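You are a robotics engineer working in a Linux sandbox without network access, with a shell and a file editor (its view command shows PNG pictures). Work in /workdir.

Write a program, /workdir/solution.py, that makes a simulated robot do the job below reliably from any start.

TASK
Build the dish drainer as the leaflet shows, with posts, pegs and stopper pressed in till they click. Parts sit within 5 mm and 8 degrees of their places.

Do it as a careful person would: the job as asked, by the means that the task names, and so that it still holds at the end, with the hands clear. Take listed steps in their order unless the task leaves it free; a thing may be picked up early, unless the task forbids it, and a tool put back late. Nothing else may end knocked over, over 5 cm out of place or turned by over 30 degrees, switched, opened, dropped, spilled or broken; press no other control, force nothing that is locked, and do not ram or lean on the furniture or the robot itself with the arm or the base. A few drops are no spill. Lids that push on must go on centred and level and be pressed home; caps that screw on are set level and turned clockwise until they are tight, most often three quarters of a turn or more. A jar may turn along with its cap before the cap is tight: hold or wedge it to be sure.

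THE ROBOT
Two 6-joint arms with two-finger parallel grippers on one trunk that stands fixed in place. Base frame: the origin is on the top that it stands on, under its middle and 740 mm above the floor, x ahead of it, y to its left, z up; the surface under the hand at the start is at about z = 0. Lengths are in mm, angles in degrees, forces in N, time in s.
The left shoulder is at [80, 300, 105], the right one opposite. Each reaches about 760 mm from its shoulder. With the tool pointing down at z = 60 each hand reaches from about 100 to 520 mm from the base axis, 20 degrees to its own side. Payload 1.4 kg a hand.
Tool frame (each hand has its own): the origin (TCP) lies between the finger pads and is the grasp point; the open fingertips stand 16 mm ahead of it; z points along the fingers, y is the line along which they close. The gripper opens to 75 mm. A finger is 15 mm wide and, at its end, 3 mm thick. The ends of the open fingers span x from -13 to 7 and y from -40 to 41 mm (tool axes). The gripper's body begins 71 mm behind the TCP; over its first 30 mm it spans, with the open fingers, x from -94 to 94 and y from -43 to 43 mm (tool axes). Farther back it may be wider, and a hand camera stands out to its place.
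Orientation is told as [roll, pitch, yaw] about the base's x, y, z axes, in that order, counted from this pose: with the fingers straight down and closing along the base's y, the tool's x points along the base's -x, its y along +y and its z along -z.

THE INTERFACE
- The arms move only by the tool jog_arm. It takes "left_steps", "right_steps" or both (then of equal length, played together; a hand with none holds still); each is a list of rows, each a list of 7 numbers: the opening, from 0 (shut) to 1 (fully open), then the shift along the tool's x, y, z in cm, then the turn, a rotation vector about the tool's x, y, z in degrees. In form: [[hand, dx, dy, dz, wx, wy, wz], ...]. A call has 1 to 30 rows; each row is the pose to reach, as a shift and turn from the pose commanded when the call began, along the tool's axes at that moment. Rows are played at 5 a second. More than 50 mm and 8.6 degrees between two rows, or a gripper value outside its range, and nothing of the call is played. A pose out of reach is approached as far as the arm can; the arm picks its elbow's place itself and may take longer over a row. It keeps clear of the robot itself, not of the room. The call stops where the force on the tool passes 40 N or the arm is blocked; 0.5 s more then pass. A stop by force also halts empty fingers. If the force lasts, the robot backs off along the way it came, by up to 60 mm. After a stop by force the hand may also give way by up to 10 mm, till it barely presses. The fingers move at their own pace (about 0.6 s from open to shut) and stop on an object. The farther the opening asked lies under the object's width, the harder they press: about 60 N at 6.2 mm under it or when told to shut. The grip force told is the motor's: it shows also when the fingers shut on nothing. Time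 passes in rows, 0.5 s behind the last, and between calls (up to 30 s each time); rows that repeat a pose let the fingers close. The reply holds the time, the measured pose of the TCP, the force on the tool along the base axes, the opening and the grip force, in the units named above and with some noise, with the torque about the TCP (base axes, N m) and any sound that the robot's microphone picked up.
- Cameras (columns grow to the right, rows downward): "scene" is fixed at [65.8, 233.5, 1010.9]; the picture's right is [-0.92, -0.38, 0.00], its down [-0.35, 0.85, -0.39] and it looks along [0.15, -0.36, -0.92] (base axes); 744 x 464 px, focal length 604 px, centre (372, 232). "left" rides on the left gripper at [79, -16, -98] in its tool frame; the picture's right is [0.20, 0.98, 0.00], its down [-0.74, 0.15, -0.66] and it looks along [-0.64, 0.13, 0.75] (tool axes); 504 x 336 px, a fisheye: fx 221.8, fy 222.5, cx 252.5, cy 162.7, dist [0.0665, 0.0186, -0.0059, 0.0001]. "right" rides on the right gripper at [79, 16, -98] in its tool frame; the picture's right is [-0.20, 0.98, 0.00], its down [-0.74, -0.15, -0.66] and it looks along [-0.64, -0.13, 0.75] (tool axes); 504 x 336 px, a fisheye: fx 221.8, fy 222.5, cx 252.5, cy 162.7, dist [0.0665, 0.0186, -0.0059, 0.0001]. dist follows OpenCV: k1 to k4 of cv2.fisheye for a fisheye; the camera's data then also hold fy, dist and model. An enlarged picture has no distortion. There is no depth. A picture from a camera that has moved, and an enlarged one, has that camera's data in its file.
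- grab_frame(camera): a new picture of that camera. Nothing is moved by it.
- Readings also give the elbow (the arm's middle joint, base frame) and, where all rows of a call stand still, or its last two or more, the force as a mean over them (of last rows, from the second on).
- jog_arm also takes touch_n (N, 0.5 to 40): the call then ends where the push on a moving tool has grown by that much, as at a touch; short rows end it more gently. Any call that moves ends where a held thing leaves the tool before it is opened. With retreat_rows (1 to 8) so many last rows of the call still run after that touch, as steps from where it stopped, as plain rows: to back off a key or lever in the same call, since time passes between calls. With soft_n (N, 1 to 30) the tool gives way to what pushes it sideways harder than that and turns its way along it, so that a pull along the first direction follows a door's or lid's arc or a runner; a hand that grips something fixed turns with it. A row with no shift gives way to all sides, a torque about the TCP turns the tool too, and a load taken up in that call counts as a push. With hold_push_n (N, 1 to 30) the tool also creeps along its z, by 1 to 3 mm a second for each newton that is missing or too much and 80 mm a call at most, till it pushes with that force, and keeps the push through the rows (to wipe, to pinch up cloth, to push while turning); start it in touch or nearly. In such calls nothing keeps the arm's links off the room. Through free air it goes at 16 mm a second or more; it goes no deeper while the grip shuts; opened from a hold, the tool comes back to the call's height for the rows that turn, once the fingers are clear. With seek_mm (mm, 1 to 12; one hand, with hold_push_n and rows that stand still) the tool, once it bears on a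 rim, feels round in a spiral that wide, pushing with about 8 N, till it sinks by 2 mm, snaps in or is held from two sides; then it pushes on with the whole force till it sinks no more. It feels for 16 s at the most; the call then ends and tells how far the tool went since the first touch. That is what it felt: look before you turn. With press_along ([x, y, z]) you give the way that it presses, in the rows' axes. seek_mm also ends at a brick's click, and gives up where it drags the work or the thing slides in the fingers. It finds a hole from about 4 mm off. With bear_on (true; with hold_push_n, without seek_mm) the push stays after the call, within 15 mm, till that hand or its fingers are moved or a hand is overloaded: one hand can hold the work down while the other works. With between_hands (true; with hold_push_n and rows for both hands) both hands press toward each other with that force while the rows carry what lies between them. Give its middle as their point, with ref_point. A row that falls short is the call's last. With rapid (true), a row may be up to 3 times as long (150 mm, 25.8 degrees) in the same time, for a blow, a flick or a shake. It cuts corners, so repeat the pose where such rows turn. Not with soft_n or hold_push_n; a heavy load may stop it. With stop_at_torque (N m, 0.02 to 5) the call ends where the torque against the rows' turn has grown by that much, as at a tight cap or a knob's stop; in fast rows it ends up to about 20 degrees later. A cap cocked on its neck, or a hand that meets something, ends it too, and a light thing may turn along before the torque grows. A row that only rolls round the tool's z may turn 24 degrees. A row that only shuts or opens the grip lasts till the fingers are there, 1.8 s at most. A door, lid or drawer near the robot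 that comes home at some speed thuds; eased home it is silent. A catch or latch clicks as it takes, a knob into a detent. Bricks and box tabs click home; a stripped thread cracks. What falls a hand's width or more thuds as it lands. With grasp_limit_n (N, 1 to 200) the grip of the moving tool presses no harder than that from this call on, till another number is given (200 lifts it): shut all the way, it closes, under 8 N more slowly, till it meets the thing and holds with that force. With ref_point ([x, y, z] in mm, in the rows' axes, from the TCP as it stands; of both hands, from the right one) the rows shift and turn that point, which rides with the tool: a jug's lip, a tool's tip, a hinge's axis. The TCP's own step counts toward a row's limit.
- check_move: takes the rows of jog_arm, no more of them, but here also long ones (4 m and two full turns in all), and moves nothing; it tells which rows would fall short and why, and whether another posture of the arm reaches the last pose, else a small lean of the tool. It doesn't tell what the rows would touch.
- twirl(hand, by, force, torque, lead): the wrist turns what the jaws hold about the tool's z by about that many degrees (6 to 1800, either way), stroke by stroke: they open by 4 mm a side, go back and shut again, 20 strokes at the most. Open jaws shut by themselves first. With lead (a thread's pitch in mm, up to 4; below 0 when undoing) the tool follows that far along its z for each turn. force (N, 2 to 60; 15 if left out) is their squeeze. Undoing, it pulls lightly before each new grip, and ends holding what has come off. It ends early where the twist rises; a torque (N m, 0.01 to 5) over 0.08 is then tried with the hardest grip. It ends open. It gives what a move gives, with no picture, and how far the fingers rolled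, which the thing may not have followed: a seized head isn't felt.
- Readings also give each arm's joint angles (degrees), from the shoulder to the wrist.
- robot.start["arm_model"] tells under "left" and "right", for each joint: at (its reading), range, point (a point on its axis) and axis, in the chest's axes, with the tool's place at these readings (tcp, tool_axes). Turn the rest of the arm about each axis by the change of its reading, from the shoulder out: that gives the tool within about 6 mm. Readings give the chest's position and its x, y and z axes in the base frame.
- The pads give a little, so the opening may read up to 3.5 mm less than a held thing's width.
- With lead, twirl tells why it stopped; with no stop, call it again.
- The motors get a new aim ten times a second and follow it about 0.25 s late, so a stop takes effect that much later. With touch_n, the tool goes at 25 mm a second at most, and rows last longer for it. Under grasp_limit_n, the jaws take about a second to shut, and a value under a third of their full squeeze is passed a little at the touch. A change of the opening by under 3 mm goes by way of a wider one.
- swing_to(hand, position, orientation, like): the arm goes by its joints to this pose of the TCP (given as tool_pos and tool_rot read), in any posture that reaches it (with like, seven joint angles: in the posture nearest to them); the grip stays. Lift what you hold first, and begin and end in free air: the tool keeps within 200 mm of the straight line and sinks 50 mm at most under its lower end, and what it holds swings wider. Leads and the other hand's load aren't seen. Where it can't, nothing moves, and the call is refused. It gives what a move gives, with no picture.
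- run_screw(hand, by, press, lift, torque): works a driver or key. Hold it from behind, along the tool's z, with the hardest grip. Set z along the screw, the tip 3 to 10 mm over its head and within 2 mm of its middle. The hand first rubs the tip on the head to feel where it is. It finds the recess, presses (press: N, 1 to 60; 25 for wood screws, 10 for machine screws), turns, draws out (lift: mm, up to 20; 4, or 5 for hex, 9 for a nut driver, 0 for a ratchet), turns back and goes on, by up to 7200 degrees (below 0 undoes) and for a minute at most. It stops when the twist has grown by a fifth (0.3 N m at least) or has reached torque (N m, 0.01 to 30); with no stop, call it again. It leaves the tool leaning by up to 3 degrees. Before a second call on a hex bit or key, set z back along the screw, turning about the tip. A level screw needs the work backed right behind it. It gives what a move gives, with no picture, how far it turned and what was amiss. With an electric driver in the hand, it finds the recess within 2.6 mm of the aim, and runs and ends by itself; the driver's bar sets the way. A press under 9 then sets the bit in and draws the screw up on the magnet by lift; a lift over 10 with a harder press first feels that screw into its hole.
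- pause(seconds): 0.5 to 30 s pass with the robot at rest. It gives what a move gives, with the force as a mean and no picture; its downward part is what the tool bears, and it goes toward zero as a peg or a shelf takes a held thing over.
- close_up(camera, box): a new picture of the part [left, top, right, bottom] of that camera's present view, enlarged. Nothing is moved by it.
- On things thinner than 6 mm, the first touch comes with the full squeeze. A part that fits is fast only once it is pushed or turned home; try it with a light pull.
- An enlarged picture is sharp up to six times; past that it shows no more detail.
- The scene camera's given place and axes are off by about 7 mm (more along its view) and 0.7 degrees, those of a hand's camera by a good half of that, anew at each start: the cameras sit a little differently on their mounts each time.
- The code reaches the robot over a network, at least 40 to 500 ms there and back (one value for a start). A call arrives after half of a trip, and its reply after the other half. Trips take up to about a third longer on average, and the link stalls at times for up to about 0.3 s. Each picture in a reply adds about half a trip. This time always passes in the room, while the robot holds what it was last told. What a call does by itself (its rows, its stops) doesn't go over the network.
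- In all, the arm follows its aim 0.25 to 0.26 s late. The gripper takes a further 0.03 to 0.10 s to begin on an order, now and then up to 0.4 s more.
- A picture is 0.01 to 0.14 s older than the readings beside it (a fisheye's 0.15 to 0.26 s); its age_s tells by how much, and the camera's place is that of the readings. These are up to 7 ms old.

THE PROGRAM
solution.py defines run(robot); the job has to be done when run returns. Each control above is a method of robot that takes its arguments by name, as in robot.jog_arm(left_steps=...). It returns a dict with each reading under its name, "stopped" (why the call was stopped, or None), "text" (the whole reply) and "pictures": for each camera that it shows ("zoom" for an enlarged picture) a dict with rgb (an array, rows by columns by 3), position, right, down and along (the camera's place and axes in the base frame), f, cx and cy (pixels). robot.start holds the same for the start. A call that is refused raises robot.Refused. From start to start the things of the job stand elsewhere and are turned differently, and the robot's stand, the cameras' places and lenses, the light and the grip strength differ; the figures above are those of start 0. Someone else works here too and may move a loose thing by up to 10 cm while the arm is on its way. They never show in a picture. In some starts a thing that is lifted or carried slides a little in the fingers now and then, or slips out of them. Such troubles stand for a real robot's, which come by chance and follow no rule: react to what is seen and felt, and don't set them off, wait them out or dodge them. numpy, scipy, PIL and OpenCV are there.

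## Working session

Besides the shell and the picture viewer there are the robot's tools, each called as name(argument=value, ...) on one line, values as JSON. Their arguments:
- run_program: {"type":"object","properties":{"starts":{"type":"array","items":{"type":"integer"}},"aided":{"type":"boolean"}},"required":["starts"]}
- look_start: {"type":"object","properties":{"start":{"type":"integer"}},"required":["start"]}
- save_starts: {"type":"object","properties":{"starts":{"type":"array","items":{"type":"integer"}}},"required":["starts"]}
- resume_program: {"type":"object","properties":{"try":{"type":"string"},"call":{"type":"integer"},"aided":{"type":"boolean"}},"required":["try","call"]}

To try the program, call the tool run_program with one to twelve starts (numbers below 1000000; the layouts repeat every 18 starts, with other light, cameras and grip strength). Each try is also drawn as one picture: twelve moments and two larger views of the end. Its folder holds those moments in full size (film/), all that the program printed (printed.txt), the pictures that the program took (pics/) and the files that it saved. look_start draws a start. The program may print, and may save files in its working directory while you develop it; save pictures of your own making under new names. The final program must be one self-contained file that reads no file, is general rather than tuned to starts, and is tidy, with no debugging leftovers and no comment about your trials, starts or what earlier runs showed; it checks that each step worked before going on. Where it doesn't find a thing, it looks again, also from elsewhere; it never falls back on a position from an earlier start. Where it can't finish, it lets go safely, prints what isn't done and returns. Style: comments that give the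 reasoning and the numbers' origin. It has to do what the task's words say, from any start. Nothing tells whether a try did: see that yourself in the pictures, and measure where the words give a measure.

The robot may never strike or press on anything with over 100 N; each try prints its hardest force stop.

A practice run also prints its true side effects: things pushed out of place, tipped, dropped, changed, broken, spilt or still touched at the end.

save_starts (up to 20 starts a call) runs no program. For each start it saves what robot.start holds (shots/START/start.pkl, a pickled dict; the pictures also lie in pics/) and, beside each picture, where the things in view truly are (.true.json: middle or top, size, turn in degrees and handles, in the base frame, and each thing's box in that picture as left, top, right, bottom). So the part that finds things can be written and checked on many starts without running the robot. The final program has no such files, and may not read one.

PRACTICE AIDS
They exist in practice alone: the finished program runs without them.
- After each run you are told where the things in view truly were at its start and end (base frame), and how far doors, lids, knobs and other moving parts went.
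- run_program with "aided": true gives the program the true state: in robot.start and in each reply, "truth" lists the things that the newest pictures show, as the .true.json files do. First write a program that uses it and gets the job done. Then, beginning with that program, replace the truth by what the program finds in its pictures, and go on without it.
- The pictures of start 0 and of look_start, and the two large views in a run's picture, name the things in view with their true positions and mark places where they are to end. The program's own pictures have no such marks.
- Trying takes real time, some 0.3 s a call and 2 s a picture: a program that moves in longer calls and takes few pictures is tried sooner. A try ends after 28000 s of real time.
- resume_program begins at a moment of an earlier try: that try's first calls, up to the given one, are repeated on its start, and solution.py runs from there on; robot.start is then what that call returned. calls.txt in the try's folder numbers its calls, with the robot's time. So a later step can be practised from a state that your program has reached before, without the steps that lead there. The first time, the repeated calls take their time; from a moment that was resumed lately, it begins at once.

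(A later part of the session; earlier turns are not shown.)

```bash
cd /workdir; ls; ls src; wc -l src/*; cat build.sh
```

```text
build.sh
pics
runs
shots
solution.py
src
start0
tmp
a_base.py
b_vision.py
c_parts.py
d_arm.py
e_world.py
f_find.py
g_plan.py
h_hand.py
i_job.py
   94 src/a_base.py
  413 src/b_vision.py
  165 src/c_parts.py
  101 src/d_arm.py
  322 src/e_world.py
  194 src/f_find.py
  266 src/g_plan.py
  127 src/h_hand.py
  256 src/i_job.py
 1938 total
#!/bin/bash
# build.sh MAIN : development build with the harness and an experiment's main()
cd /workdir; cat src/*.py tmp/harness.py "$1" > solution.py; python3 -m pyflakes solution.py 2>/dev/null | head; python3 -c "import ast;ast.parse(open('solution.py').read())"
```

```bash
cd /workdir; cat src/a_*.py src/b_vision.py
```

```text
import math
import numpy as np
import cv2
from scipy.linalg import block_diag
from scipy.spatial.transform import Rotation

# ---------------------------------------------------------------- rigid motions


def rot(vec):
    """Rotation matrix of a rotation vector in radians."""
    return cv2.Rodrigues(np.asarray(vec, float).reshape(3, 1))[0]


def rotvec(R):
    v = 0.5 * np.array([R[2, 1] - R[1, 2], R[0, 2] - R[2, 0], R[1, 0] - R[0, 1]])
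    sine, cosine = math.sqrt(v @ v), 0.5 * (R[0, 0] + R[1, 1] + R[2, 2] - 1)
    if cosine < -0.9:  # near half a turn, v loses the axis
        return Rotation.from_matrix(R[:3, :3]).as_rotvec()
    return v * math.atan2(sine, cosine) / max(sine, 1e-15)


def pose(p=(0, 0, 0), R=None):
    T = np.eye(4)
    T[:3, 3] = p
    if R is not None:
        T[:3, :3] = R
    return T


def inv(T):
    return pose(-T[:3, :3].T @ T[:3, 3], T[:3, :3].T)


def apply(T, pts):
    return np.asarray(pts, float) @ T[:3, :3].T + T[:3, 3]


def rz(deg):
    return rot([0, 0, math.radians(deg)])


def ry(deg):
    return rot([0, math.radians(deg), 0])


def rx(deg):
    return rot([math.radians(deg), 0, 0])


def flat(x, y, yaw=0.0, z=0.0):
    """Pose of an upright thing."""
    return pose([x, y, z], rz(yaw))


def yaw_of(T):
    return math.degrees(math.atan2(T[1, 0], T[0, 0]))


def wrap(deg, period=360.0):
    return (deg + period / 2) % period - period / 2


def unit(v):
    v = np.asarray(v, float)
    return v / np.maximum(np.linalg.norm(v, axis=-1, keepdims=True), 1e-9)


def gap(A, B):
    """Distance (mm) and angle (degrees) between two poses."""
    return (float(np.linalg.norm(A[:3, 3] - B[:3, 3])),
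            math.degrees(np.linalg.norm(rotvec(A[:3, :3].T @ B[:3, :3]))))


def blend(A, B, s):
    R = A[:3, :3] @ rot(s * rotvec(A[:3, :3].T @ B[:3, :3]))
    return pose(A[:3, 3] + s * (B[:3, 3] - A[:3, 3]), R)


def raised(T, dz):
    return pose([0, 0, dz]) @ T


DOWN = np.diag([-1.0, 1.0, -1.0])  # the tool's axes at roll = pitch = yaw = 0


def read_pose(reply, hand):
    R = Rotation.from_euler('xyz', reply[hand + '_tool_rot'], degrees=True).as_matrix()
    return pose(reply[hand + '_tool_pos'], R @ DOWN)


def tool_pose(p, yaw, lean=0.0):
    """Tool at p with its back towards heading `yaw`; `lean` swings the fingers that way."""
    return pose(p, rz(yaw) @ ry(-lean) @ DOWN)


# ---------------------------------------------------------------- pictures

def soft(x, lo, hi):
    """0 at lo, 1 at hi."""
    return np.clip((x - lo) / (hi - lo), 0, 1)


class View:
    """One picture with its lens. Colours are scaled so that the grey table is about 1, 1, 1."""

    def __init__(self, pic, gain=None):
        self.f = np.array([pic['f'], pic.get('fy', pic['f'])])
        self.c = np.array([pic['cx'], pic['cy']]) - 0.5  # arrays count from a pixel's middle
        self.dist = pic.get('dist') if pic.get('model') == 'fisheye' else None
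        self.given = self.placed(pic)
        self.rgb = np.asarray(pic['rgb'])
        self.h, self.w = self.rgb.shape[:2]
        # The lens blurs light, not pixel values: edges are placed in linear light (gamma 2.2).
        img = cv2.GaussianBlur((self.rgb.astype(np.float32) / 255) ** 2.2, (0, 0), 0.6) ** (1 / 2.2) * 255
        self.gain = self.grey_of(img) if gain is None else gain
        self.img = (img / self.gain).astype(np.float32)
        self.light = self.img ** 2.2
        self.maps = {}

    @staticmethod
    def placed(pic):
        U, _, V = np.linalg.svd(np.array([pic['right'], pic['down'], pic['along']], float).T)
        return pose(pic['position'], U @ V)

    @staticmethod
    def grey_of(img):
        px = img[::3, ::3].reshape(-1, 3)
        px = px[px.min(1) > 25]
        grey = np.ones(3)
        for spread in (0.3, 0.15, 0.08):
            rel = px / grey
            near = px[np.ptp(rel, axis=1) < spread * rel.max(1)]
            if len(near) < 50:
                break
            near = near[near.sum(1) >= np.percentile(near.sum(1), 50)]
            grey = np.median(near / near.mean(1, keepdims=True), 0)
            level = np.percentile(near.mean(1), 35)
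        return (grey * level).astype(np.float32)

    def project(self, P):
        P = np.asarray(P, float)
        if self.dist is None:
            return P[..., :2] / np.maximum(P[..., 2:], 1.0) * self.f + self.c
        r = np.maximum(np.hypot(P[..., 0], P[..., 1]), 1e-9)
        th = np.minimum(np.arctan2(r, P[..., 2]), 1.5)
        bent = th * np.polyval(list(self.dist[::-1]) + [1.0], th * th)
        return P[..., :2] * (bent / r)[..., None] * self.f + self.c

    def rays(self, uv):
        xy = (np.asarray(uv, float) - self.c) / self.f
        if self.dist is None:
            return unit(np.concatenate([xy, np.ones_like(xy[..., :1])], -1))
        bent = np.maximum(np.linalg.norm(xy, axis=-1, keepdims=True), 1e-9)
        th = bent.copy()
        for _ in range(8):
            th = bent / np.polyval(list(self.dist[::-1]) + [1.0], th * th)
        return np.concatenate([xy / bent * np.sin(th), np.cos(th)], -1)

    def inside(self, uv, margin=3):
        ok = ((uv[..., 0] > margin) & (uv[..., 0] < self.w - 1 - margin)
              & (uv[..., 1] > margin) & (uv[..., 1] < self.h - 1 - margin))
        if self.dist is not None:  # the fisheye's image circle ends short of the corners
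            ok &= np.linalg.norm(uv - self.c, axis=-1) < 0.5 * self.w - margin - 2
        return ok

    def colour(self, name):
        """How much each pixel looks like that material, 0 to 1."""
        if name not in self.maps:
            self.maps[name] = colour_score(self.img, name).astype(np.float32)
        return self.maps[name]


def colour_score(c, name):
    r, g, b = c[..., 0], c[..., 1], c[..., 2]
    top = np.maximum(np.maximum(r, g), b) + 0.05
    low = np.minimum(np.minimum(r, g), b)
    if name == 'teal':
        return soft((np.minimum(g, b) - r) / top, 0.12, 0.25) * soft((b - g) / top, 0.2, 0.1)
    if name == 'yellow':
        return soft((np.minimum(r, g) - b) / top, 0.25, 0.42) * soft((r - g) / top, 0.3, 0.2)
    if name == 'purple':
        return soft((b - g) / top, 0.18, 0.35) * soft((r - g) / top, 0.03, 0.12) * soft((b - r) / top, 0.0, 0.1)
    if name == 'pink':
        return soft((r - g) / top, 0.15, 0.32) * soft((b - g) / top, 0.0, 0.07) * soft((r - b) / top, 0.0, 0.1)
    if name == 'wood':
        return (soft((r - b) / top, 0.15, 0.3) * soft((g - b) / top, 0.0, 0.07)
                * soft((r - g) / top, 0.1, 0.2) * soft((r - g) / top, 0.6, 0.5))
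    if name == 'blue':
        return soft((b - r) / top, 0.35, 0.5) * soft((b - g) / top, 0.15, 0.25) * soft((g - r) / top, 0.05, 0.15)
    if name == 'paper':
        return soft(low, 0.5, 0.9) * soft((r - b) / top, 0.0, 0.05) * soft((r - b) / top, 0.3, 0.2)
    if name == 'white':
        return soft(low, 0.6, 1.1) * soft(1 - low / top, 0.35, 0.2)
    if name == 'pale':  # white in the hand's shadow
        return soft(low, 0.45, 0.8) * soft(1 - low / top, 0.35, 0.2)
    if name == 'grey':  # white in deep shadow, tinged by the tray
        return soft(low, 0.2, 0.35) * soft(1 - low / top, 0.5, 0.35)
    if name == 'black':
        return soft(top, 0.8, 0.55) * soft(top - low, 0.3, 0.2)
    raise ValueError(name)


# For each kind of edge: the material on its inner side, and the mix of r, g, b that is larger
# there than outside. A linear mix puts the steepest point of a blurred edge at the true edge.
# Any other kind is the outline of that material: a change of colour, with none of it outside.
EDGE_KINDS = {
    'teal top': ('teal', (0.4, 0.4, 0.4)), 'pink top': ('pink', (0.3, 0.5, 0.4)),
    'wood': ('wood', (1.5, 0.0, -1.5)), 'white': ('pale', (0.5, 0.1, 0.4)),
    'white on teal': ('grey', (2.0, -0.55, -0.5)), 'black': ('black', (-0.33, -0.33, -0.33)),
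    'paper': ('paper', (1.5, 0.5, -1.5)), 'teal': ('teal', (-1.0, 0.5, 0.5)),
}


def look_up(img, uv):
    uv = np.asarray(uv, np.float32)
    flat_uv = uv.reshape(uv.shape[0], -1, 2)
    out = cv2.remap(img, flat_uv, None, cv2.INTER_LINEAR, borderMode=cv2.BORDER_REPLICATE)
    return out.reshape(uv.shape[:-1] + img.shape[2:])


# ---------------------------------------------------------------- shapes

def ring(r, z, n=32, at=(0, 0)):
    a = np.arange(n) * 2 * np.pi / n
    return np.stack([at[0] + r * np.cos(a), at[1] + r * np.sin(a), np.full(n, float(z))], 1)


def oblong(hx, hy, z, corner=0.0, at=(0, 0)):
    """Counter-clockwise rectangle with rounded corners."""
    pts = []
    for k, (sx, sy) in enumerate(((1, 1), (-1, 1), (-1, -1), (1, -1))):
        for a in (np.linspace(0, np.pi / 2, 5) if corner else [0]):
            pts.append([at[0] + sx * (hx - corner) + corner * np.cos(a + k * np.pi / 2),
                        at[1] + sy * (hy - corner) + corner * np.sin(a + k * np.pi / 2), z])
    return np.array(pts, float)


def turned(*profile):
    """Convex turned piece from (radius, height) pairs."""
    return np.vstack([ring(r, z) for r, z in profile])


def block(hx, hy, z0, z1, at=(0, 0)):
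    return np.vstack([oblong(hx, hy, z0, at=at), oblong(hx, hy, z1, at=at)])


def along_loop(loop, step):
    """Points and tangents, evenly spread round a closed polygon."""
    seg = np.roll(loop, -1, 0) - loop
    ends = np.cumsum(np.linalg.norm(seg, axis=1))
    n = max(int(ends[-1] / step), 6)
    s = (np.arange(n) + 0.5) * ends[-1] / n
    i = np.searchsorted(ends, s)
    tangent = unit(seg[i])
    return loop[i] + seg[i] - tangent * (ends[i] - s)[:, None], tangent


class Shape:
    """A thing's look: convex pieces, whose outline is used, and sharp edges of faces that look up.

    A face loop runs counter-clockwise round a face, clockwise round a hole in it.
    """

    def __init__(self, colour, pieces, faces=(), outline=True, low=False):
        self.colour, self.pieces, self.faces = colour, list(pieces), list(faces)
        self.outline, self.low = outline, low


class Body:
    """Shapes at their poses, seen as one rigid thing."""

    def __init__(self, *members):
        self.members = [(m, np.eye(4)) if isinstance(m, Shape) else m for m in members]


def outline_of(piece, T):
    """The corners of a convex piece that form its outline, seen from the origin of T's frame."""
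    P = apply(T, piece)
    mid = unit(unit(P).mean(0))
    depth = P @ mid
    if depth.min() < 1.0:
        return None
    a = unit(np.cross(mid, [0.3, 0.9, 0.1]))
    xy = np.stack([P @ a, P @ np.cross(mid, a)], 1) / depth[:, None]
    return piece[cv2.convexHull(xy.astype(np.float32), returnPoints=False)[:, 0]]


def silhouettes(view, shape, S):
    """For each piece of a shape at camera-frame pose S: its distance, its outline, and that in pixels."""
    found = []
    for piece in shape.pieces:
        loop = outline_of(piece, S)
        if loop is not None:
            # A fisheye bends long edges, so these get points in between.
            dense = np.linspace(loop, np.roll(loop, -1, 0), 8 if np.ptp(loop, axis=0).max() > 40 else 1, False, axis=1)
            uv = view.project(apply(S, dense.reshape(-1, 3)))
            far = np.linalg.norm(apply(S, piece.mean(0))) + 1e4 * shape.low
            found.append((far, loop, np.round(np.clip(uv, -4000, 4000) * 16).astype(np.int32)))
    return found


def edge_points(view, body, T, others=(), blocked=None, spacing=3.5, most=900):
    """The visible edge points of `body` at camera-frame pose T: places, tangents and kinds.

    All pieces, also those of `others` (colour, silhouettes), are painted far to near to tell what is hidden.
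    """
    layers = [(s.colour, silhouettes(view, s, T @ L)) for s, L in body.members] + list(others)
    X, tan, kind, owner, sharp = [], [], [], [], []
    for k, (shape, L) in enumerate(body.members):
        eye = inv(T @ L)[:3, 3]
        loops = [(loop, shape.colour, False) for _, loop, _ in layers[k][1] if shape.outline]
        loops += [(loop[::-1], name, True) for loop, name in shape.faces if eye[2] > loop[0, 2] + 5]
        for loop, name, is_face in loops:
            p, t = along_loop(loop, spacing * max(np.linalg.norm(eye), 60.0) / view.f[0])
            X.append(apply(L, p))
            tan.append(t @ L[:3, :3].T)
            kind += [name] * len(p)
            owner += [k + 1] * len(p)
            sharp += [is_face] * len(p)
    if not X:
        return np.zeros((0, 3)), np.zeros((0, 3)), np.array([], str)
    ids = np.zeros((view.h, view.w), np.uint8)
    paint = [(far, k + 1, uv) for k, (_, pieces) in enumerate(layers) for far, _, uv in pieces]
    for _, k, uv in sorted(paint, key=lambda item: -item[0]):
        cv2.fillPoly(ids, [uv], k, shift=4)
    if blocked is not None:
        ids[blocked] = 255
    X, tan, kind, owner, sharp = np.vstack(X), np.vstack(tan), np.array(kind), np.array(owner), np.array(sharp)
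    uv, normal = edge_pixels(view, T, X, tan)
    ok = view.inside(uv) & (apply(T, X)[:, 2] > 5)

    def id_at(offset):
        px = np.round(uv + offset * normal).astype(int)
        return ids[np.clip(px[:, 1], 0, view.h - 1), np.clip(px[:, 0], 0, view.w - 1)]

    inner, outer = id_at(-1.5), id_at(2.2)
    colours = np.array([''] + [colour for colour, _ in layers] + [''] * (255 - len(layers)))
    ok &= (inner == owner) & (outer != 255)
    ok &= np.where(sharp, (outer == owner) | (outer == 0) | (colours[outer] == 'teal'),
                   colours[outer] != colours[owner])
    kind = np.where((kind == 'white') & (colours[outer] == 'teal'), 'white on teal', kind)
    keep = np.flatnonzero(ok)
    if len(keep) > most:
        keep = keep[np.linspace(0, len(keep) - 1, most).astype(int)]
    return X[keep], tan[keep], kind[keep]


def edge_pixels(view, T, X, tan):
    """Pixels and outward normals; loops run clockwise in the picture, so outward is to the left."""
    uv = view.project(apply(T, X))
    d = unit(view.project(apply(T, X + 0.2 * tan)) - uv)
    return uv, np.stack([d[:, 1], -d[:, 0]], 1)


def nudged(T, x):
    """T after a shift x[:3] and a turn x[3:] along its own axes."""
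    return T @ pose(x[:3], rot(x[3:]))


def twist(A, B):
    """The nudge that takes A to B."""
    D = inv(A) @ B
    return np.r_[D[:3, 3], rotvec(D)]


def adjoint(T):
    """Maps a small motion along the axes of T's own frame to the frame that T is given in."""
    R, p = T[:3, :3], T[:3, 3]
    A = np.zeros((6, 6))
    A[:3, :3] = A[3:, 3:] = R
    A[:3, 3:] = np.cross(p, R.T).T
    return A


def spread(shift, turn, at=None):
    """Covariance of a pose that is unsure by `shift` (mm) and `turn` (degrees) in the frame `at`."""
    C = np.diag(np.r_[np.broadcast_to(shift, 3), np.radians(np.broadcast_to(turn, 3))] ** 2)
    return C if at is None else adjoint(at) @ C @ adjoint(at).T


def pixel_rates(view, T, X):
    """How each point's pixel moves with a nudge of T: points by 2 by 6."""
    uv = view.project(apply(T, X))
    steps = np.diag([0.01] * 3 + [1e-4] * 3)
    return np.stack([(view.project(apply(nudged(T, s), X)) - uv) / s.sum() for s in steps], -1)


def find_edges(view, uv, normal, kind, reach):
    """Along each normal, the offset to the best edge of its kind, and that edge's strength."""
    s = np.arange(-reach - 2.5, reach + 2.51, 0.5)
    line = uv[:, None] + s[None, :, None] * normal[:, None]
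    side = np.stack([-normal[:, 1], normal[:, 0]], 1)[:, None]
    light = sum(look_up(view.light, line + k * side) for k in (-0.8, 0, 0.8)) / 3
    c = light ** (1 / 2.2)
    slope = np.zeros((len(uv), len(s) - 8))
    right = np.zeros_like(slope)
    for name in set(kind):
        m = kind == name
        colour, mix = EDGE_KINDS.get(name, (name, None))
        drop = light[m][:, 3:-5] - light[m][:, 5:-3]
        score = colour_score(c[m], colour)
        right[m] = np.maximum(score[:, :-8], score[:, 1:-7])
        if mix is None:  # dark channels count for more, as they do in the picture's values
            usual = c[m].mean(1, keepdims=True) + 0.15
            slope[m] = np.linalg.norm(drop * (usual.max(-1, keepdims=True) / usual) ** 1.2, axis=-1)
            right[m] *= 1 - np.minimum(score[:, 8:], score[:, 7:-1])
        else:
            slope[m] = drop @ np.array(mix, np.float32)
        if name == 'teal top':  # beyond it lies more of the tray or a hole
            right[m] *= np.maximum(score, soft(c[m].max(-1), 0.45, 0.3))[:, 8:]
    s = s[4:-4]
    peak = (slope[:, 1:-1] >= slope[:, :-2]) & (slope[:, 1:-1] > slope[:, 2:])
    power = np.where(peak, slope[:, 1:-1], 0) * right[:, 1:-1] / (2.2 * c.max(-1)[:, 5:-5] ** 1.2 + 0.05)
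    best = np.argmax(np.sqrt(np.maximum(power, 0)) * np.exp(-0.5 * (s[1:-1] / reach) ** 2), 1)
    rows = np.arange(len(uv))
    a, b, d = (slope[rows, best + k] for k in range(3))
    offset = s[best + 1] + 0.25 * (a - d) / np.minimum(a - 2 * b + d, -1e-6)
    return np.clip(offset, -reach, reach), power[rows, best]


class Fit:
    """A body's pose in the camera's frame, and the share and count of its `total` edge points that matched.

    `info` and `pull` are what the picture alone tells: curvature and slope of its log-likelihood at T.
    """

    def __init__(self, T, info=None, pull=None, share=0.0, count=0, total=0):
        self.T, self.info, self.pull, self.share, self.count = T, info, pull, share, count
        self.total = total


def refine(view, body, T, prior, cov, others=(), blocked=None, reaches=(6, 4, 2.5, 2, 2)):
    """Pulls the model's edges onto the picture's, held by the prior pose and its covariance."""
    hold = np.linalg.inv(cov + 1e-12 * np.eye(6))
    px = max(view.f[0] / 450, 1.0) if view.dist is None else 1.0
    for k, reach in enumerate(reaches):
        if k % 2 == 0:
            X, tan, kind = edge_points(view, body, T, others, blocked)
        if len(X) < 8:
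            return Fit(T)
        uv, normal = edge_pixels(view, T, X, tan)
        offset, power = find_edges(view, uv, normal, kind, reach * px)
        J = np.einsum('ni,nij->nj', normal, pixel_rates(view, T, X))
        trust = soft(power, 0.015, 0.07)
        back, x = twist(T, prior), np.zeros(6)
        for scale in (0.6, 0.35, 0.22):
            miss = offset - J @ x
            # Neighbouring points share their errors, so each counts as 0.7 px of noise.
            w = trust / (1 + (miss / (scale * reach * px)) ** 2) ** 2 / (0.7 * px) ** 2
            info = J.T @ (J * w[:, None])
            x = np.linalg.solve(info + hold, J.T @ (w * offset) + hold @ back)
        T = nudged(T, x)
    hit = (np.abs(offset - J @ x) < 0.9 * px) & (trust > 0.3)
    return Fit(T, info, J.T @ (w * (offset - J @ x)), float(hit.mean()), int(hit.sum()), len(hit))


def guesses(view, body, prior, cov, others=(), blocked=None, keep=4):
    """Likely poses: random draws from the prior, scored on blurred edges and drawn again more narrowly."""
    X, tan, kind = edge_points(view, body, prior, others, blocked, most=260)
    if len(X) < 8:
        return []
    rng = np.random.default_rng(1)
    uv, normal = edge_pixels(view, prior, X, tan)
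    J = pixel_rates(view, prior, X)
    root = np.linalg.cholesky(cov + 1e-12 * np.eye(6))
    moves = J @ root
    metric = np.einsum('nij,nik->jk', moves, moves) / len(X)
    sizes, axes = np.linalg.eigh(metric)
    z, width = rng.normal(size=(1500, 6)) * 1.2, math.sqrt(sizes[-1])
    if width < 1.5:  # within the reach of a plain refinement
        return []
    seen = np.ones((view.h, view.w), np.float32) if blocked is None else (~blocked).astype(np.float32)
    for blur in np.geomspace(max(width / 3.5, 1.5), 1.2, 3):
        at = uv + (z @ moves.reshape(-1, 6).T).reshape(len(z), -1, 2)
        score = -0.004 * len(X) * (z ** 2).sum(1)
        for name in set(kind):
            m = kind == name
            colour, mix = EDGE_KINDS.get(name, (name, None))
            level = 0.5 * view.colour(colour) if mix is None or name in ('teal', 'wood') else view.img @ np.float32(mix)
            level = cv2.GaussianBlur(level, (0, 0), blur)
            there = cv2.GaussianBlur(view.colour(colour) * seen, (0, 0), blur)
            step = blur * normal[m]
            drop = look_up(level, at[:, m] - step) - look_up(level, at[:, m] + step)
            score += (np.tanh(drop / 0.15) * look_up(there, at[:, m] - step) * view.inside(at[:, m], 0)).sum(1)
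        ranked, best = z[np.argsort(-score)[:300]], []
        while len(ranked) and len(best) < 12:
            best.append(ranked[0])
            d = ranked - ranked[0]
            ranked = ranked[np.einsum('ni,ij,nj->n', d, metric, d) > (2 * blur) ** 2]
        jitter = axes * np.minimum(0.7, 0.8 * blur / np.sqrt(np.maximum(sizes, 1e-9)))
        z = np.repeat(best, 80, 0)
        z += rng.normal(size=z.shape) @ jitter.T * (np.arange(len(z)) % 80 > 0)[:, None]
    return [nudged(prior, root @ b) for b in best[:keep]]


def locate(view, body, prior, cov, others=(), blocked=None):
    """The best fit of a body near its prior pose."""
    hold = np.linalg.inv(cov + 1e-12 * np.eye(6))
    fits = [refine(view, body, T, prior, cov, others, blocked)
            for T in [prior] + guesses(view, body, prior, cov, others, blocked)]

    def merit(fit):
        x = twist(prior, fit.T)
        return fit.count * (0.5 + fit.share) - 0.7 * x @ hold @ x

    return max(fits, key=merit)
```

```bash
cd /workdir; cat src/c_parts.py src/d_arm.py
```

```text
# ---------------------------------------------------------------- the kit
# All sizes are in mm, measured in close-ups. A part's origin is the middle of its foot, z is up.
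# On the tray, x runs along its length towards the cups.

TRAY_TOP = 21.0   # top of the sockets and of the two hole strips
TRAY_CORNERS = [(sx * 143.0, sy * 83.0) for sx in (1, -1) for sy in (1, -1)]
TRAY_BOSSES = [(51.0, y) for y in (48.0, 0.0, -48.0)]
TRAY_SLOTS = [-118.0 + 27.0 * i for i in range(6)]
TRAY_POCKETS = [(104.0, 34.0), (104.0, -34.0)]
LEG = 40.0        # half the distance between a hoop's legs
PLUG = 14.0       # length of the plug under a post, a peg or the stopper
SHOULDER = 61.0   # height of a seated post's shoulder, which carries the rails
PIN_TOP = 92.0
RAIL = 14.0       # a rail's height; it is 18 wide
LEAFLET_LEAN = 31.5
HOLDER_PLACES = [flat(-132 + 44 * i, 0, z=7) for i in range(7)]  # one empty hole, four posts, two pegs
RACK_PLACES = [flat(-90 + 36 * i, 0, z=5) for i in range(6)]
# The leaflet's steps 2 to 8. The hoops go in from the right, so that the hand has room on its left.
SEATS = ([('stopper', flat(*TRAY_BOSSES[1], z=7))]
         + [('hoop', flat(x, 0, z=5)) for x in TRAY_SLOTS[::-1]]
         + [('post', flat(*at, z=7)) for at in TRAY_CORNERS]
         + [('peg', flat(*at, z=7)) for at in TRAY_BOSSES[::2]]
         + [('cup', flat(*at, z=4)) for at in TRAY_POCKETS]
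         + [('long rail', flat(0, y, 0, SHOULDER)) for y in (83, -83)]
         + [('short rail', flat(x, 0, 90, SHOULDER + RAIL)) for x in (143, -143)])
# How far each part goes down from where it meets its hole or pin.
DEPTH = {'stopper': PLUG, 'post': PLUG, 'peg': PLUG, 'hoop': 16.0, 'cup': 13.0,
         'long rail': PIN_TOP - SHOULDER, 'short rail': PIN_TOP - SHOULDER - RAIL}
PLUGGED = ('stopper', 'post', 'peg')
RAILS = {'long rail': 308.0, 'short rail': 188.0}  # lengths; the holes are 11 from the ends
# The points that have to find a hole or a pin, and how far off they may be: the hole's mouth less the tip.
TIPS = {kind: np.zeros((1, 3)) for kind in PLUGGED}
TIPS.update({'hoop': np.array([[0, LEG, 0], [0, -LEG, 0]]), 'cup': np.array([[20, 24, 0], [-20, -24, 0]])})
TIPS.update({kind: np.array([[s * (length / 2 - 11), 0, 0] for s in (1, -1)]) for kind, length in RAILS.items()})
CATCH = {'stopper': 2.5, 'post': 2.5, 'peg': 2.5, 'hoop': 1.7, 'cup': 1.8, 'long rail': 2.3, 'short rail': 2.3}
# How a part stands in its hole or on its pins: a hoop may lean sideways, a cup may turn a little.
IN_HOLE = {kind: spread((0.4, 0.4, 0.3), (0.7, 0.7, 0)) for kind in PLUGGED}
IN_HOLE.update({'hoop': spread((0.4, 0.35, 0.3), (0.25, 2.5, 0.4)), 'cup': spread((1.2, 1.2, 0.3), (0.4, 0.4, 2))})
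IN_HOLE.update({kind: spread((0.6, 0.6, 0.4), (1.0, 0.3, 0.3)) for kind in RAILS})


def lying(height, middle, turn):
    """A part turned over, with the point `middle` up its axis at that height above the origin."""
    return pose((0, 0, height), turn) @ pose((0, 0, -middle))


# The ways in which a part comes to rest after a fall.
FALLEN = {
    'stopper': [lying(9.6, 20, ry(98)), lying(19, 19, ry(180))],
    'post': [lying(8, 42, ry(90))], 'peg': [lying(7.9, 53, ry(91))], 'hoop': [lying(5, 42, ry(90))],
    'cup': [lying(22, 40, ry(88)), lying(26, 40, ry(88) @ rz(90)), lying(40, 40, ry(180))],
    'long rail': [], 'short rail': [],
}


def tray_shape():
    faces = []
    for y in (LEG, -LEG):
        faces.append(oblong(79.5, 9, TRAY_TOP, at=(-50.5, y)))
        faces += [ring(4.5, TRAY_TOP, at=(x, y))[::-1] for x in TRAY_SLOTS]
    for at in TRAY_POCKETS:
        faces += [oblong(24.8, 28.8, 16.9, at=at), oblong(22.25, 26.25, 16.9, at=at)[::-1]]
    for at in TRAY_CORNERS + TRAY_BOSSES:
        faces += [ring(10.4, TRAY_TOP, at=at), ring(5.95, TRAY_TOP, at=at)[::-1]]
    hull = np.vstack([oblong(155, 95, 0, 11.5), oblong(159.8, 99.9, 16.5, 11.5)])
    return Shape('teal', [hull], [(face, 'teal top') for face in faces], low=True)


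def arch(*half):
    """A hoop's centre line from its one half, given as (y, z) pairs."""
    return np.array([(0, y, z) for y, z in half] + [(0, -y, z) for y, z in half[::-1]], float)


def hoop_shape():
    path = arch((LEG, 19), (LEG, 42), (39.8, 54), (37.3, 63), (32.8, 69.2), (28.2, 72.9), (20, 76.6), (10, 77.2))
    a = np.arange(12)[:, None] * np.pi / 6
    rings = [p + 4.95 * (np.cos(a) * [1, 0, 0] + np.sin(a) * np.cross(d, [1, 0, 0]))
             for p, d in zip(path, unit(np.gradient(path, axis=0)))]
    tips = [turned((2.8, 0), (4, 1.5), (4, 19)) + [0, y, 0] for y in (LEG, -LEG)]
    return Shape('white', [np.vstack(rings[i:i + 2]) for i in range(len(rings) - 1)] + tips)


def rail_shape(length):
    holes = [ring(4.85, RAIL, at=(s * (length / 2 - 11), 0))[::-1] for s in (1, -1)]
    faces = [oblong(length / 2, 8.9, RAIL)] + holes
    return Shape('white', [block(length / 2, 9, 0, RAIL)], [(face, 'white') for face in faces], outline=False)


def board_shape(hx, hy, height, radius, holes):
    faces = [oblong(hx, hy, height)] + [ring(radius, height, at=at)[::-1] for at in holes]
    return Shape('wood', [block(hx, hy, 0, height)], [(face, 'wood') for face in faces], outline=False, low=True)


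def cup_shape():
    wall = np.vstack([oblong(20.5, 24.5, 0, 4), oblong(22.2, 26.2, 76, 5)])
    rim = np.vstack([oblong(23, 27, 77, 6.5), oblong(23, 27, 78.5, 6.5), oblong(21.5, 25.5, 80, 5)])
    return Shape('pink', [wall, rim], [(oblong(20.6, 24.6, 78.8, 5)[::-1], 'pink top')])


PLUG_PIECE = turned((3.5, 0), (5, 1.5), (5, PLUG))
SHAPES = {
    'tray': tray_shape(),
    'rack': board_shape(106, 53, 20, 4.5, [(T[0, 3], y) for T in RACK_PLACES for y in (LEG, -LEG)]),
    'holder': board_shape(150, 18, 21, 5.5, [T[:2, 3] for T in HOLDER_PLACES]),
    'stopper': Shape('black', [PLUG_PIECE, turned((10, PLUG), (10, 17)), turned((7.5, 17), (7.5, 36), (5.5, 38))]),
    'hoop': hoop_shape(),
    'post': Shape('yellow', [PLUG_PIECE, turned((8.05, PLUG), (8.05, 54)), turned((4.1, 54), (4.1, 82), (2.5, 85))]),
    'peg': Shape('purple', [PLUG_PIECE, turned((8.5, PLUG), (7.1, 99.5), (6, 103), (2.8, 105.8))]),
    'cup': cup_shape(),
    **{kind: rail_shape(length) for kind, length in RAILS.items()},
    'jar': Shape('blue', [turned((31, 0), (31, 105), (25, 110))]),
    'leaflet': Shape('paper', [block(0.5, 210, 0, 297) @ ry(LEAFLET_LEAN).T], low=True),  # A3
}
# What shows of a part that stands in a hole.
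SHAPES.update({'sunk ' + kind: Shape(SHAPES[kind].colour,
                                     [np.maximum(p, [-np.inf, -np.inf, DEPTH[kind]]) for p in SHAPES[kind].pieces],
                                     SHAPES[kind].faces) for kind in PLUGGED + ('hoop', 'cup')})


def finger_pieces(opening):
    """The two fingers in the tool's frame, as the hand camera sees them."""
    tip = np.array([[6.4, -0.1, 14.5], [6.3, 3, 15.6], [-5.4, 0, 14.6], [-5, 3.7, 16]])
    waist = np.array([[6.2, 8, -12], [9.7, 1, -12.1], [-29.4, 0.7, -12.1]])
    root = np.array([[-56.8, 3.1, -58], [6, 27.4, -58], [-10.9, 2, -58], [-58.9, 30, -58]])
    return [(np.vstack(p) + [0, opening / 2, 0]) * [1, side, 1]
            for side in (1, -1) for p in ((tip, waist), (waist, root))]


# For keeping clear of them, things are sets of rounded boxes: (pose, half sizes, radius).

def slab(centre, half, r=0.0, R=None):
    return pose(centre, R), np.array(half, float) - r, r


def rod(a, b, r):
    a, b = np.array(a, float), np.array(b, float)
    z = unit(b - a)
    x = unit(np.cross(z, [0.3, 0.9, 0.1]))
    return slab((a + b) / 2, [r, r, r + np.linalg.norm(b - a) / 2], r, np.stack([x, np.cross(z, x), z], 1))


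def rods(path, r):
    return [rod(a, b, r) for a, b in zip(path, path[1:])]


SOLIDS = {
    'tray': [slab((0, 0, 2), (158, 98, 2))] + [slab((*at, 9), (25, 29, 8)) for at in TRAY_POCKETS]
            + [slab((*at, 11), (10.4, 10.4, 10), 5) for at in TRAY_CORNERS + TRAY_BOSSES]
            + [piece for s in (1, -1) for piece in (slab((s * 157.5, 0, 9), (2.5, 100, 8)),
                                                    slab((0, s * 97.5, 9), (160, 2.5, 8)),
                                                    slab((-50.5, s * LEG, 11), (79.5, 9, 10)))],
    'rack': [slab((0, 0, 10), (106, 53, 10))],
    'holder': [slab((0, 0, 10.5), (150, 18, 10.5))],
    'stopper': [rod((0, 0, 8), (0, 0, 30), 8)],
    'hoop': rods(arch((LEG, 5), (LEG, 57), (33, 70), (20, 77)), 5),
    'post': [rod((0, 0, 8), (0, 0, 48), 8), rod((0, 0, 54), (0, 0, 81), 4)],
    'peg': [rod((0, 0, 8), (0, 0, 98), 8)],
    'cup': [slab((s * 21.5, 0, 40), (1.5, 27, 40), 1.5) for s in (1, -1)]
           + [slab((0, s * 25.5, 40), (23, 1.5, 40), 1.5) for s in (1, -1)],
    **{kind: [slab((0, 0, 7), (length / 2, 9, 7), 3)] for kind, length in RAILS.items()},
    'jar': [slab((0, 0, 56), (35, 35, 60), 24)],
    'leaflet': [slab(ry(LEAFLET_LEAN) @ [20, 0, 150], (22, 212, 150), 0, ry(LEAFLET_LEAN))],
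}


# ---------------------------------------------------------------- the arms' build
# Lengths and limits follow from robot.start["arm_model"]. The six angles (base, shoulder, elbow,
# wrist pitch, wrist roll, spin) are counted from the pose in which all links point straight up.

BASES = {'left': np.array([60.0, 300, 0]), 'right': np.array([60.0, -300, 0])}
SHOULDER_AT, UPPER, FORE, WRIST = (20.0, 0.0, 105.0), 264.0, 252.3, 73.7
TOOL_AT = np.array([44.0, 0.0, 166.3])
CHAIN = [((0, 0, 0), 2), (SHOULDER_AT, 1), ((0, 0, UPPER), 1), ((0, 0, FORE), 1), ((0, 0, WRIST), 0), ((0, 0, 0), 2)]
JOINT_LOW = np.radians([-148, -88, 12, -74, -88, -118])   # the elbow stays short of straight
JOINT_HIGH = np.radians([148, 118, 161, 101.8, 88, 118])


def links(base, q):
    """Frames of the six joints and of the tool, for one set of angles or a stack of them."""
    T, frames = pose(base), []
    for k, (step, axis) in enumerate(CHAIN):
        turn = np.tile(pose(step), q.shape[:-1] + (1, 1))
        i, j = (axis + 1) % 3, (axis + 2) % 3
        turn[..., i, i] = turn[..., j, j] = np.cos(q[..., k])
        turn[..., j, i] = np.sin(q[..., k])
        turn[..., i, j] = -turn[..., j, i]
        T = T @ turn
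        frames.append(T)
    return frames + [T @ pose(TOOL_AT)]


def angles(base, T):
    """The angles that put the tool at T (or a stack of poses). Out of reach, the elbow's is 0."""
    R = T[..., :3, :3]
    W = T[..., :3, 3] - R @ TOOL_AT - base
    heading = np.arctan2(W[..., 1], W[..., 0])
    c, s = np.cos(heading)[..., None], np.sin(heading)[..., None]
    ahead, side = c * R[..., 0, :] + s * R[..., 1, :], c * R[..., 1, :] - s * R[..., 0, :]
    pitch = np.arctan2(ahead[..., 2], R[..., 2, 2]) % (2 * np.pi)
    r = np.hypot(W[..., 0], W[..., 1]) - WRIST * np.sin(pitch) - SHOULDER_AT[0]
    z = W[..., 2] - WRIST * np.cos(pitch) - SHOULDER_AT[2]
    elbow = np.arccos(np.clip((r * r + z * z - UPPER ** 2 - FORE ** 2) / (2 * UPPER * FORE), -1, 1))
    shoulder = np.arctan2(r, z) - np.arctan2(FORE * np.sin(elbow), UPPER + FORE * np.cos(elbow))
    return np.stack([heading, shoulder, elbow, pitch - shoulder - elbow,
                     -np.arcsin(np.clip(side[..., 2], -1, 1)), np.arctan2(side[..., 0], side[..., 1])], -1)


def leeway(q):
    """Degrees to the nearest joint limit."""
    return np.degrees(np.minimum(q - JOINT_LOW, JOINT_HIGH - q).min(-1))


def joint_rates(base, q, point):
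    """Velocity of a point on the tool and the tool's turn, per joint: 6 by 6, in base axes."""
    frames = links(base, q)
    axes = np.array([frames[k][:3, axis] for k, (_, axis) in enumerate(CHAIN)])
    return np.vstack([np.cross(axes, point - np.array([F[:3, 3] for F in frames[:6]])).T, axes.T])


def finger_balls(opening):
    """The fingers as balls (x, y, z, radius) in the tool's frame; they slant back and thicken upward."""
    balls = []
    for z in (14, 9, 3, -4, -12, -21, -32, -44, -57):
        back, front, thick = (np.interp(z, (-58, -12, 16), v) for v in ((-59, -29, -5), (6, 10, 6), (29, 8, 3.5)))
        r = thick / 2
        for x in np.linspace(back + r, front - r, max(int((front - back) / max(1.3 * thick, 5)), 2) + 1):
            balls += [(x, side * (opening / 2 + r), z, r) for side in (1, -1)]
    return np.array(balls)


def palm_balls(opening, side):
    """The gripper's body with its slides, the stick and the camera, and the motor behind them."""
    wide = max(43.0, opening / 2 + 42) - 14
    return np.array([(x, y, -84, 18) for x in (-76, -44, -10) for y in np.linspace(-wide, wide, 5)]
                    + [(x, -side * 16, -108, 15) for x in (10, 35, 60)] + [(84, -side * 16, -102, 24)]
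                    + [(-44, 0, z, 38) for z in (-118, -155)])


# Balls along the links, each in the frame of the joint that carries it.
LINK_BALLS = {1: [(0, 0, z, 42) for z in (40, 85, 130, 175, 220)],
              2: [(0, 0, 0, 52), (-45, 0, 45, 50)] + [(-50 + 10 * k, 0, 95 + 38 * k, 40) for k in range(4)],
              3: [(0, 0, 0, 44), (-45, 0, 25, 35), (-40, 0, 74, 38), (-72, 0, 74, 34)]}


def carried(T, balls):
    """Balls given in the frame T, or in each of a stack of frames."""
    balls = np.asarray(balls, float)
    centres = balls[:, :3] @ np.swapaxes(T[..., :3, :3], -1, -2) + T[..., None, :3, 3]
    return np.concatenate([centres, np.broadcast_to(balls[:, 3:], centres.shape[:-1] + (1,))], -1)


def part_balls(kind):
    balls = []
    for T, half, r in SOLIDS[kind]:
        axes = [np.linspace(-h, h, int(2 * h / max(2 * r, 20)) + 2) if h > 0 else [0] for h in half]
        balls += [(*p, r) for p in apply(T, np.stack(np.meshgrid(*axes), -1).reshape(-1, 3))]
    return np.array(balls)


# The arms' feet with their plates, and the mast between them.
FEET = {name: [slab(b + [0, 0, 3], (36, 100, 3)), slab(b + [0, 0, 35], (40, 40, 35), 10),
               rod(b + [0, 0, 70], b + [0, 0, 100], 52)] for name, b in BASES.items()}
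MAST = [rod((0, 0, 0), (0, 0, 30), 52), rod((0, 0, 60), (0, 0, 90), 36), rod((0, 0, 90), (-155, 0, 550), 24),
        slab((-130, 0, 650), (80, 80, 80), 40)]
```

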